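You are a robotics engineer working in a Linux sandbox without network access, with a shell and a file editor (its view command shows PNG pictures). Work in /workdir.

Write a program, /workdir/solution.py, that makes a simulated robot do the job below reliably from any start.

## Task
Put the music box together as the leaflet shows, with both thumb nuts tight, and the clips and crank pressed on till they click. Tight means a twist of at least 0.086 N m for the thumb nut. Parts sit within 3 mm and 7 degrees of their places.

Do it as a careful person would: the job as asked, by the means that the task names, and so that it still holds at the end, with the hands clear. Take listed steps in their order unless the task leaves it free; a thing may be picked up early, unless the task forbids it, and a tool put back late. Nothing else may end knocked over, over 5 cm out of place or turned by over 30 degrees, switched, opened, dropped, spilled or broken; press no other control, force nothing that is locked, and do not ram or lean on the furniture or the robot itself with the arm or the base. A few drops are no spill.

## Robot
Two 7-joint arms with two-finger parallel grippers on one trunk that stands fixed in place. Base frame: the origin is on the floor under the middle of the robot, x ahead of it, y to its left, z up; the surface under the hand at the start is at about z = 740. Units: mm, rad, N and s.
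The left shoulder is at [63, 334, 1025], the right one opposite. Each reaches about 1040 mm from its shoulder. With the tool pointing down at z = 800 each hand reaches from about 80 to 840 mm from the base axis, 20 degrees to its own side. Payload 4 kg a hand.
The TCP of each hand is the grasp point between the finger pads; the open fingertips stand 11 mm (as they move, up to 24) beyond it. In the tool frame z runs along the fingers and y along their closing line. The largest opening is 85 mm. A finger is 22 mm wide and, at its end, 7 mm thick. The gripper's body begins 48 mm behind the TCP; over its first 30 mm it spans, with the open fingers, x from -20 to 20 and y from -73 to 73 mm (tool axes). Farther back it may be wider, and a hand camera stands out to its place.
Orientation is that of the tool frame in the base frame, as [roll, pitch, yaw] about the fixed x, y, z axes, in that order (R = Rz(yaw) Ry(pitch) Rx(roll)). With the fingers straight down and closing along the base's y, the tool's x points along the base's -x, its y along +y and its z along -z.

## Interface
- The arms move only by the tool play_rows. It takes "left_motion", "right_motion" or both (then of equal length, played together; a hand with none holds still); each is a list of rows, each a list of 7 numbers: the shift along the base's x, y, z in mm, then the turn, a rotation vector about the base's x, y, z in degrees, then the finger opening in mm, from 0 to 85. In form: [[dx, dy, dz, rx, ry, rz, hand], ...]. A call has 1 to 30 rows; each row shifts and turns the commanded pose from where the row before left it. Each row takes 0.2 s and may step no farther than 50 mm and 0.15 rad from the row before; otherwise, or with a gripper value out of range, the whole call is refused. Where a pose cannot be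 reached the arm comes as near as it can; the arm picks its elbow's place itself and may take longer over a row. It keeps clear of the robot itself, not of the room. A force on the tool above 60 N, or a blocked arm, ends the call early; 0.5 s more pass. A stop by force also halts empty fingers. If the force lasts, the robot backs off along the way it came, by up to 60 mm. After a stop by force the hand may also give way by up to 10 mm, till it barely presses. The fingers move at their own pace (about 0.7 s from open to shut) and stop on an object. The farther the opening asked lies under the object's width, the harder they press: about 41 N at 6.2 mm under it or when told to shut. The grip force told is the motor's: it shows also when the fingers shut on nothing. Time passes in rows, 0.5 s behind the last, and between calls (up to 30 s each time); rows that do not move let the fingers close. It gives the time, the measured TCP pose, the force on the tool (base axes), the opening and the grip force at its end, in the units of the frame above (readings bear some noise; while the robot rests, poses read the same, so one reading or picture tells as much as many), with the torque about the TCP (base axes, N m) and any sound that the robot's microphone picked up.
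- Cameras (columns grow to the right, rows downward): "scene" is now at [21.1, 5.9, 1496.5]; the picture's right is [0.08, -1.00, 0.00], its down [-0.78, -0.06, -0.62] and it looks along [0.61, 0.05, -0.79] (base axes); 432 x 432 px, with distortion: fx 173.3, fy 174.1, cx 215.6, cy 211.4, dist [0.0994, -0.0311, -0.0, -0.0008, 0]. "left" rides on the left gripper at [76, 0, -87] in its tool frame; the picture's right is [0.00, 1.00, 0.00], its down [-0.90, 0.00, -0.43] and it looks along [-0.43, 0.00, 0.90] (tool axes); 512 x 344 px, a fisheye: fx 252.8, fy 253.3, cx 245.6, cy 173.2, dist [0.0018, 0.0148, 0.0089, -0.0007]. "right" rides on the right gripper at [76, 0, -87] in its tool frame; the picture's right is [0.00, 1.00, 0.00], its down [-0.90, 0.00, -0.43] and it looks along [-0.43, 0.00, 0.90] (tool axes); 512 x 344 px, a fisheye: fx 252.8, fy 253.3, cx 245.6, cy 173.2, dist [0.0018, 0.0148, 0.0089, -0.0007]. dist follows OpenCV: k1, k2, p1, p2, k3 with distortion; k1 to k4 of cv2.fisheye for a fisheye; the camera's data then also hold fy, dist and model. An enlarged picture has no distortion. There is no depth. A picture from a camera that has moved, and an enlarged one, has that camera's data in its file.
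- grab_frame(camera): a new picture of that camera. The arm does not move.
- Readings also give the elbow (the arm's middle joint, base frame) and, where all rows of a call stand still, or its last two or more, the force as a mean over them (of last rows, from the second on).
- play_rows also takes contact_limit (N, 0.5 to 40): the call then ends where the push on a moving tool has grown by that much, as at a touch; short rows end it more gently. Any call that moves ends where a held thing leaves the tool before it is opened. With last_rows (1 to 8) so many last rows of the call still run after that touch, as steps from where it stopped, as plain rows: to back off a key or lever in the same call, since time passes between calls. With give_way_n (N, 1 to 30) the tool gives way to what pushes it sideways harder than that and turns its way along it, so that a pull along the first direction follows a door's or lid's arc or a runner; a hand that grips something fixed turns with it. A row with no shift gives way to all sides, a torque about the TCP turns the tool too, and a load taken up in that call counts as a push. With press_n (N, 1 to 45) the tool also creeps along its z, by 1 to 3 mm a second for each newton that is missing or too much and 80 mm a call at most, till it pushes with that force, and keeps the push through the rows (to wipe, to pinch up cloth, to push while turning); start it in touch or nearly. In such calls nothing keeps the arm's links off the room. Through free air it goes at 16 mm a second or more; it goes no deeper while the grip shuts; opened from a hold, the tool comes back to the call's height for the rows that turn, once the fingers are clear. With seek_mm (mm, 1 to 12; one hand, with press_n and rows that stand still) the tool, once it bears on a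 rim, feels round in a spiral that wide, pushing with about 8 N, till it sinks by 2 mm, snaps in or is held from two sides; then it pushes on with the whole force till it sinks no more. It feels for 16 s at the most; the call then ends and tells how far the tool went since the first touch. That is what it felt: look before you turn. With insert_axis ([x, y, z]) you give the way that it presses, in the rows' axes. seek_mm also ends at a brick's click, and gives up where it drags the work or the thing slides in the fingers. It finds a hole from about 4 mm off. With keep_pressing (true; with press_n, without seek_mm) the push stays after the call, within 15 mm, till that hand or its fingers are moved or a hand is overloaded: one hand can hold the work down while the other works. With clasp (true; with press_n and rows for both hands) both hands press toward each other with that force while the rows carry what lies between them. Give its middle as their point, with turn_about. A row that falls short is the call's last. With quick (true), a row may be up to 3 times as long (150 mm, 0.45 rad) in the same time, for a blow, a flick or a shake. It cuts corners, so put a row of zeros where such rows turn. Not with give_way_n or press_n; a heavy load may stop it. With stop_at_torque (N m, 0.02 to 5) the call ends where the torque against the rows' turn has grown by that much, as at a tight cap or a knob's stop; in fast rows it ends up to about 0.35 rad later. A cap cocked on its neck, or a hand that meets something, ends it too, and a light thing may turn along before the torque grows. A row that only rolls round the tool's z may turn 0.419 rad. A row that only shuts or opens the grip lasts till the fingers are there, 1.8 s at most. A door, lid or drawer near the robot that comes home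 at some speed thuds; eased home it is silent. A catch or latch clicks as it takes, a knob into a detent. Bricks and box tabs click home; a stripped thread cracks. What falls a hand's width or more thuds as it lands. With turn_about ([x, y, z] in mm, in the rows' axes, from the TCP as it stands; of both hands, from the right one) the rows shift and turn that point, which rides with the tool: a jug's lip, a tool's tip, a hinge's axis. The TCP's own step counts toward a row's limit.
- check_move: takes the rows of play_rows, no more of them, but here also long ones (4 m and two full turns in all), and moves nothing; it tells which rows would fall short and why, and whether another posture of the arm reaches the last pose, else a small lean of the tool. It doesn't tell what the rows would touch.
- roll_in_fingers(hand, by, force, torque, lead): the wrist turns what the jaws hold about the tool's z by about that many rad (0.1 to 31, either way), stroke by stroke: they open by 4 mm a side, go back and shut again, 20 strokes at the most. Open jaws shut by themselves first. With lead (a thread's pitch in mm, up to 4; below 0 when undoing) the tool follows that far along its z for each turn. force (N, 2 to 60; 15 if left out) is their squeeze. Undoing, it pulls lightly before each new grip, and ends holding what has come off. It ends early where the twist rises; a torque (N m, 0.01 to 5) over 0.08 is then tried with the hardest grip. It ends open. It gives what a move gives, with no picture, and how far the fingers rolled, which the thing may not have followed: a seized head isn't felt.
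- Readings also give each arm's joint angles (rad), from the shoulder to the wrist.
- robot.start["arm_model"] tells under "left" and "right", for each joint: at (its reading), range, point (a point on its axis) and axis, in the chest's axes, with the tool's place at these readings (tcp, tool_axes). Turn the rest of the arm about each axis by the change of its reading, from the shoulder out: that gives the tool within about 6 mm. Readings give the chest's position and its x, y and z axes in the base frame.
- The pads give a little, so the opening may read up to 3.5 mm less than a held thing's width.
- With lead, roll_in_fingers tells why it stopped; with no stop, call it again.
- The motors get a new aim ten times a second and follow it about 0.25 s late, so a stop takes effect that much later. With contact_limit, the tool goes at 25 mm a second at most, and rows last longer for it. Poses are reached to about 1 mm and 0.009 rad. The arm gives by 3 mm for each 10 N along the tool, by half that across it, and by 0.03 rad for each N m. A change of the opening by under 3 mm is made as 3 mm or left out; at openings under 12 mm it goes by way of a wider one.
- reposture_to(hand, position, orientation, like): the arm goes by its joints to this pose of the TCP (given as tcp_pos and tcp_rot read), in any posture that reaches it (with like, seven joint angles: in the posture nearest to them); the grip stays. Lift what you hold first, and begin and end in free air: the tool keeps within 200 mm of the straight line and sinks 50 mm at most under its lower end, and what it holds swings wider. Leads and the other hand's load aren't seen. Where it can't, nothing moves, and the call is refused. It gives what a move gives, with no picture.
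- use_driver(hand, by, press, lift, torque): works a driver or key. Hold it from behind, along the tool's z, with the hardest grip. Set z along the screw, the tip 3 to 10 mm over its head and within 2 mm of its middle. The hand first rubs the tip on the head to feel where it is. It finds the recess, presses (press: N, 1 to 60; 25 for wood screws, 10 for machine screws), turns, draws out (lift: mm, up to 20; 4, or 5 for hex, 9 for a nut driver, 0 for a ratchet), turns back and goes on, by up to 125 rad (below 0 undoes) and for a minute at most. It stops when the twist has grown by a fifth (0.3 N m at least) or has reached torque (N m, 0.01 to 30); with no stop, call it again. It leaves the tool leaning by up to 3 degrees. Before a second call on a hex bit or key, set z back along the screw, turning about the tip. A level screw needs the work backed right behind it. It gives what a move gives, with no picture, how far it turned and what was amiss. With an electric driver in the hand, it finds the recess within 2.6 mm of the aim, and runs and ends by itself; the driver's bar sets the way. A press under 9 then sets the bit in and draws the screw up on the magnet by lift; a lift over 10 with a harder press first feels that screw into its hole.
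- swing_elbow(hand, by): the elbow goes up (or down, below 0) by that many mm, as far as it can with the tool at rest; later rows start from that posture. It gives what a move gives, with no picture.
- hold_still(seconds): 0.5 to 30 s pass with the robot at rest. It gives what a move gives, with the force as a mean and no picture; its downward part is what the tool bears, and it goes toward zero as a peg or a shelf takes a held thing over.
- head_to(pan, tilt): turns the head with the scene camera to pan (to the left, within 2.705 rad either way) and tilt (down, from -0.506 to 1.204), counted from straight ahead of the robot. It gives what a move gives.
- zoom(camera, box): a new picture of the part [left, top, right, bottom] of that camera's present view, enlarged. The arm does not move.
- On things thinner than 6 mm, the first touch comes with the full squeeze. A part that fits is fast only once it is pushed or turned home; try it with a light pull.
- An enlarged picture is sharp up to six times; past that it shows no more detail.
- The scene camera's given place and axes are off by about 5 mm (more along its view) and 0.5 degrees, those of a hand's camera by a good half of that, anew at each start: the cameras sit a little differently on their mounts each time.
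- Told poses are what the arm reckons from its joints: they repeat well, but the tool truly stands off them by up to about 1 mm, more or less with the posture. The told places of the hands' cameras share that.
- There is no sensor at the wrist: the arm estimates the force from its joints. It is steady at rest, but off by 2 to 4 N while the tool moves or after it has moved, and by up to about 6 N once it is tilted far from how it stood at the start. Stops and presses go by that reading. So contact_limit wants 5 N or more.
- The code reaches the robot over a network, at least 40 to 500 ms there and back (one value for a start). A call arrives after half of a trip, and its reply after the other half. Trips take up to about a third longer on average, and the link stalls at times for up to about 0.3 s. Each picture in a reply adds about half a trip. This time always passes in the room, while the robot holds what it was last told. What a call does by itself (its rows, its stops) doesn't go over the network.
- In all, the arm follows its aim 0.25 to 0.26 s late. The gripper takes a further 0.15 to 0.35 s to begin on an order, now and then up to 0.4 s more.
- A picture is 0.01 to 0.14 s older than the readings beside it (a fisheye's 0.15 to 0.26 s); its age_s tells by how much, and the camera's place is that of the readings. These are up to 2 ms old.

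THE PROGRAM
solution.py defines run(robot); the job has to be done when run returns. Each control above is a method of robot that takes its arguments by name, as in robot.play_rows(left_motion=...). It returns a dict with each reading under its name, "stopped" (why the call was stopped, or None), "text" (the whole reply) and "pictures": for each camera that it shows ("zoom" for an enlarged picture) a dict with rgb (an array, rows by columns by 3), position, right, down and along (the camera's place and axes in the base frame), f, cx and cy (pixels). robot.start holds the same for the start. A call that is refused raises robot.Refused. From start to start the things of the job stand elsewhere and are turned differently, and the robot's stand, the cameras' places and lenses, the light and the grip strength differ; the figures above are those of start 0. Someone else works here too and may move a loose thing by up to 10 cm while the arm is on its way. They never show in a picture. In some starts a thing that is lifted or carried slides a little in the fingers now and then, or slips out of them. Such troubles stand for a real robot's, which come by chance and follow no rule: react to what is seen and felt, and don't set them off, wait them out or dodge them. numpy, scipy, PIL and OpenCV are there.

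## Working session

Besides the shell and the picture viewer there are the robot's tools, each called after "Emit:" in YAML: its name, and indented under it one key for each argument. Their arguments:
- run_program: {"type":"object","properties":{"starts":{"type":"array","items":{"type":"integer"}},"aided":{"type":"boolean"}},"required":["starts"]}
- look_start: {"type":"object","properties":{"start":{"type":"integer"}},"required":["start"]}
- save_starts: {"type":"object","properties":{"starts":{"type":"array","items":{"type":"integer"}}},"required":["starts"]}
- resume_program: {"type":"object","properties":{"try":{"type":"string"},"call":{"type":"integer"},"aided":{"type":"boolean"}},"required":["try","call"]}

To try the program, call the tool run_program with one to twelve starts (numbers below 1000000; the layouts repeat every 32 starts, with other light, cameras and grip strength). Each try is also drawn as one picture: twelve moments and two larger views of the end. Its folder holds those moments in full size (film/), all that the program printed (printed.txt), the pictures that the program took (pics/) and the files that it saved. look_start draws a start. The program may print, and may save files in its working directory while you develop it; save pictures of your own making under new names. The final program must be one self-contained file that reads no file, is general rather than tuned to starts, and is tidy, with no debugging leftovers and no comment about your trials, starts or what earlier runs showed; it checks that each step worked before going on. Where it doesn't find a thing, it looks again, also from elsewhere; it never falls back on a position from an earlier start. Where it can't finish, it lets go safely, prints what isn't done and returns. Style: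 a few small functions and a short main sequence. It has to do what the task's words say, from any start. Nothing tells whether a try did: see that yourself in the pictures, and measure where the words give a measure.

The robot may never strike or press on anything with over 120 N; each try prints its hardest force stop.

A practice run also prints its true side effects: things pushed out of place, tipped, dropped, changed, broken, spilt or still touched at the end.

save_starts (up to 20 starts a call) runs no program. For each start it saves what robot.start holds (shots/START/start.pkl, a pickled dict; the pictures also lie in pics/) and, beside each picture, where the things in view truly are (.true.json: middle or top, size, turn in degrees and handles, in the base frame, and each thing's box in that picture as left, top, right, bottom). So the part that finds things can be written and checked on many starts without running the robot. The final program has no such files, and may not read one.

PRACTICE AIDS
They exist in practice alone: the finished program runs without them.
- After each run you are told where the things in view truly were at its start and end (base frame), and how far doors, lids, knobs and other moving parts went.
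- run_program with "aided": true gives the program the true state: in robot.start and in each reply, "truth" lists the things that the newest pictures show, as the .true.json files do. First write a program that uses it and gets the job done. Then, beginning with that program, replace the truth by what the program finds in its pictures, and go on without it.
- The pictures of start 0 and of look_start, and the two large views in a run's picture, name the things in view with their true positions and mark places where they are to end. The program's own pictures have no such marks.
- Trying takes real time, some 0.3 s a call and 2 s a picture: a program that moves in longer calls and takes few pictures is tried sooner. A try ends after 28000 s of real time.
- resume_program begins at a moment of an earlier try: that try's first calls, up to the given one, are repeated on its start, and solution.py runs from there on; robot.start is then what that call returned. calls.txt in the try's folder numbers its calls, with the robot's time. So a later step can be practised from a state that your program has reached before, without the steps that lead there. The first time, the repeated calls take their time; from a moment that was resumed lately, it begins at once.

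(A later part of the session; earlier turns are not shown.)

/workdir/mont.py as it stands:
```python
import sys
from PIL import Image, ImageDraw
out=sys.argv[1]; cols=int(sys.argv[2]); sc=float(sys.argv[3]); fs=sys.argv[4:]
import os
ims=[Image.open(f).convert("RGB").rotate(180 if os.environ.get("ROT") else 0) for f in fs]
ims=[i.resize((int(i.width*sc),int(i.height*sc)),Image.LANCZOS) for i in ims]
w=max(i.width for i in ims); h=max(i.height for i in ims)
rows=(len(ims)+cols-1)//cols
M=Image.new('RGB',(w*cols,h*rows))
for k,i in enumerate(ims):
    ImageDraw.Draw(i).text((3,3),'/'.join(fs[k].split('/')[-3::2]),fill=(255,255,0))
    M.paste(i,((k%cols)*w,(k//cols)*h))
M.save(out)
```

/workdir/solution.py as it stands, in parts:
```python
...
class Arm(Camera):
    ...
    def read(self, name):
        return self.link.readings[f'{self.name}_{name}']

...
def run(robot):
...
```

```bash
cd /workdir && cp solution.py keep/solution_055_plain.py && mkdir -p keep/src_055 && cp src/*.py keep/src_055/ && cmp solution.py runs/055_start184/solution.py && echo same-file && python3 - <<'E'
import re
s=open('m_end.py').read()
D="""D={152:[759,-159,709,-130,720,-131,723,-55,700,-122,744,-125,765,-77,757,-189,711,-107,707,-155,751,-259],
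160:[674,57,620,78,631,78,622,154,609,85,654,88,667,139,676,28,618,101,622,53,683,-42],
161:[637,-134,585,-110,596,-109,593,-33,575,-101,619,-101,637,-51,637,-163,585,-85,585,-133,637,-233],
162:[712,-17,662,10,674,10,674,87,652,19,696,18,717,66,711,-46,663,35,661,-13,706,-116],
164:[609,-136,557,-110,568,-111,565,-34,547,-103,592,-102,609,-53,608,-165,557,-87,557,-135,608,-235],
165:[606,42,554,66,566,67,563,144,544,74,588,75,606,124,606,12,554,91,554,43,606,-58],
166:[667,12,616,37,627,37,624,115,606,45,650,45,668,95,667,-17,616,61,616,13,667,-87],
167:[596,-84,547,-55,558,-56,561,22,537,-45,582,-50,604,-1,594,-113,549,-31,544,-78,589,-183],
169:[638,-37,585,-12,596,-13,592,65,575,-4,620,-4,636,46,638,-66,585,12,585,-36,640,-136],
170:[689,-107,637,-83,648,-83,642,-7,626,-76,671,-75,687,-24,690,-136,636,-60,637,-108,693,-207],
171:[691,-17,640,11,651,10,651,87,630,19,673,16,695,66,689,-46,641,35,638,-13,686,-116],
184:[758,-158,707,-130,719,-131,719,-54,697,-122,741,-124,762,-75,756,-187,708,-106,706,-154,752,-257]}
"""
exec(s[:s.index('D={')]+D+s[s.index('N=np'):])
E
rm -f v/a.png; python3 - <<'E'
import glob,subprocess
fs=[]
for s in (152,160,161,162,164,165,166,167,169,170,171,184):
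    z=sorted(glob.glob(f'/workdir/runs/055_start{s}/pics/*_zoom.png'),key=lambda f:int(f.split('/')[-1].split('_')[0])); fs.append(z[-1][9:])
subprocess.run(['python3','mont.py','v/a.png','4','0.62',*fs],cwd='/workdir')
E
cat runs/055_start*/printed.txt | sed -E 's/(left|right) arm.*hand\): //' | sort | uniq -c
```

```text
same-file
152 yaw -4.3 worst 1.4 mm (cyl)
160 yaw 4.7 worst 1.2 mm (cyl)
161 yaw 0.1 worst 0.8 mm (fly)
162 yaw -3.0 worst 1.4 mm (crank)
164 yaw -0.3 worst 1.6 mm (cover)
165 yaw -0.5 worst 1.1 mm (cyl)
166 yaw -0.3 worst 0.7 mm (fly)
167 yaw -5.0 worst 1.5 mm (crank)
169 yaw 0.7 worst 1.6 mm (crank)
170 yaw 1.8 worst 1.0 mm (block)
171 yaw -2.9 worst 1.4 mm (cover)
184 yaw -3.0 worst 1.0 mm (comb)
     12 The music box is put together.
      1 Trying again: the bearing clip does not go in.
      2 Trying again: the case is not to be seen.
      1 Trying again: the clear cover sits badly in the fingers.
      1 Trying again: the crank does not go in.
      1 Trying again: the crank sits badly in the fingers.
      1 Trying again: the fingers missed the bearing clip.
      2 Trying again: the flywheel is no longer where it was.
      1 Trying again: the pin cylinder does not sit right.
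      5 Trying again: the the held thing left the tool; the commanded pose is now the measured one.
```

View /workdir/v/a.png

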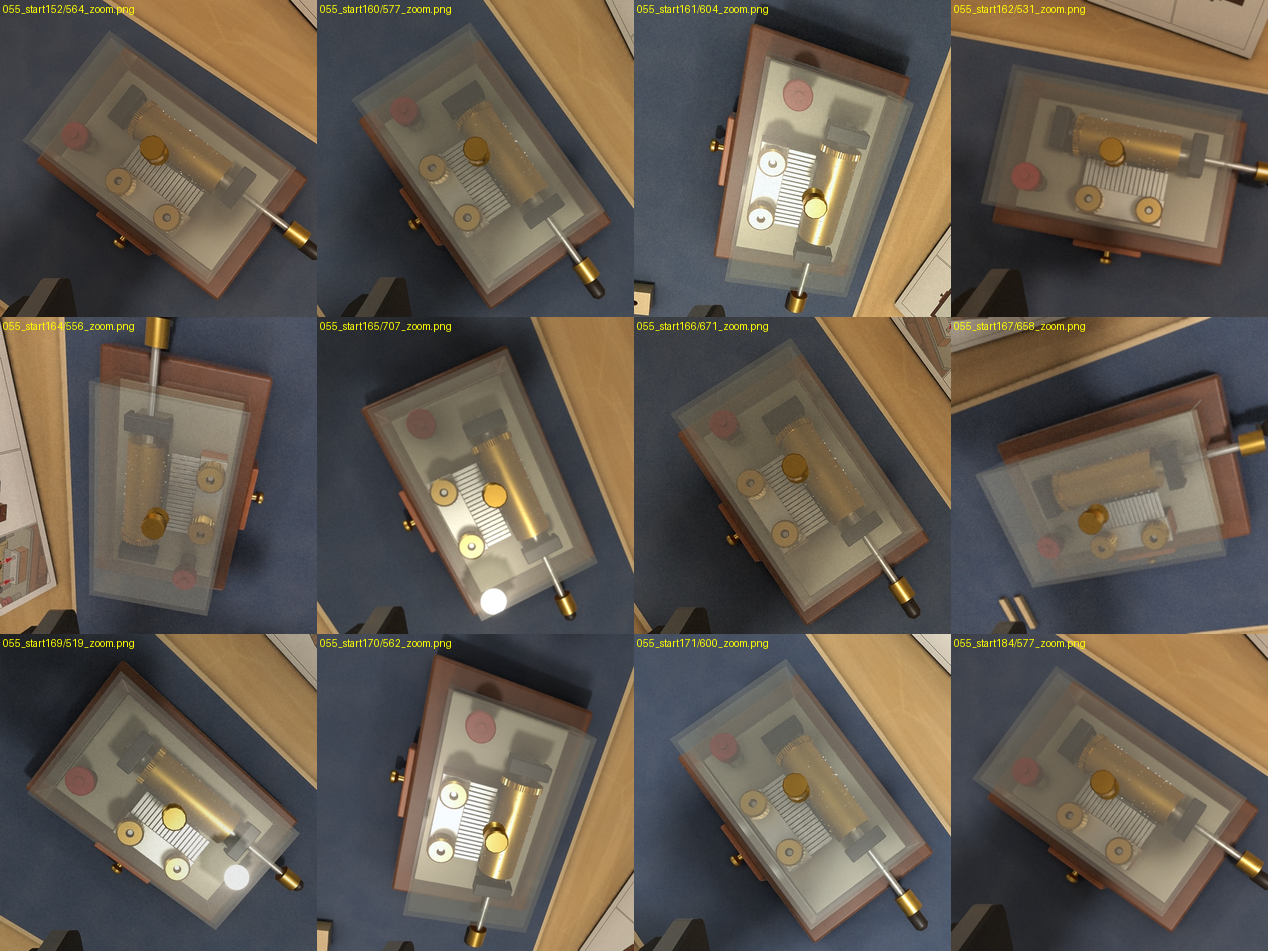

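```bash
cd /workdir && cmp solution.py keep/solution_055_plain.py && echo "same as tested" && python3 -c "import ast;ast.parse(open('solution.py').read());print('parses')" && wc -l solution.py && grep -nE "open\(|imwrite|\.save\(|pickle|truth|np\.load" solution.py; ls -d */ | head -30
```

```text
same as tested
parses
1918 solution.py
data/
keep/
pics/
runs/
shots/
src/
start0/
v/
```

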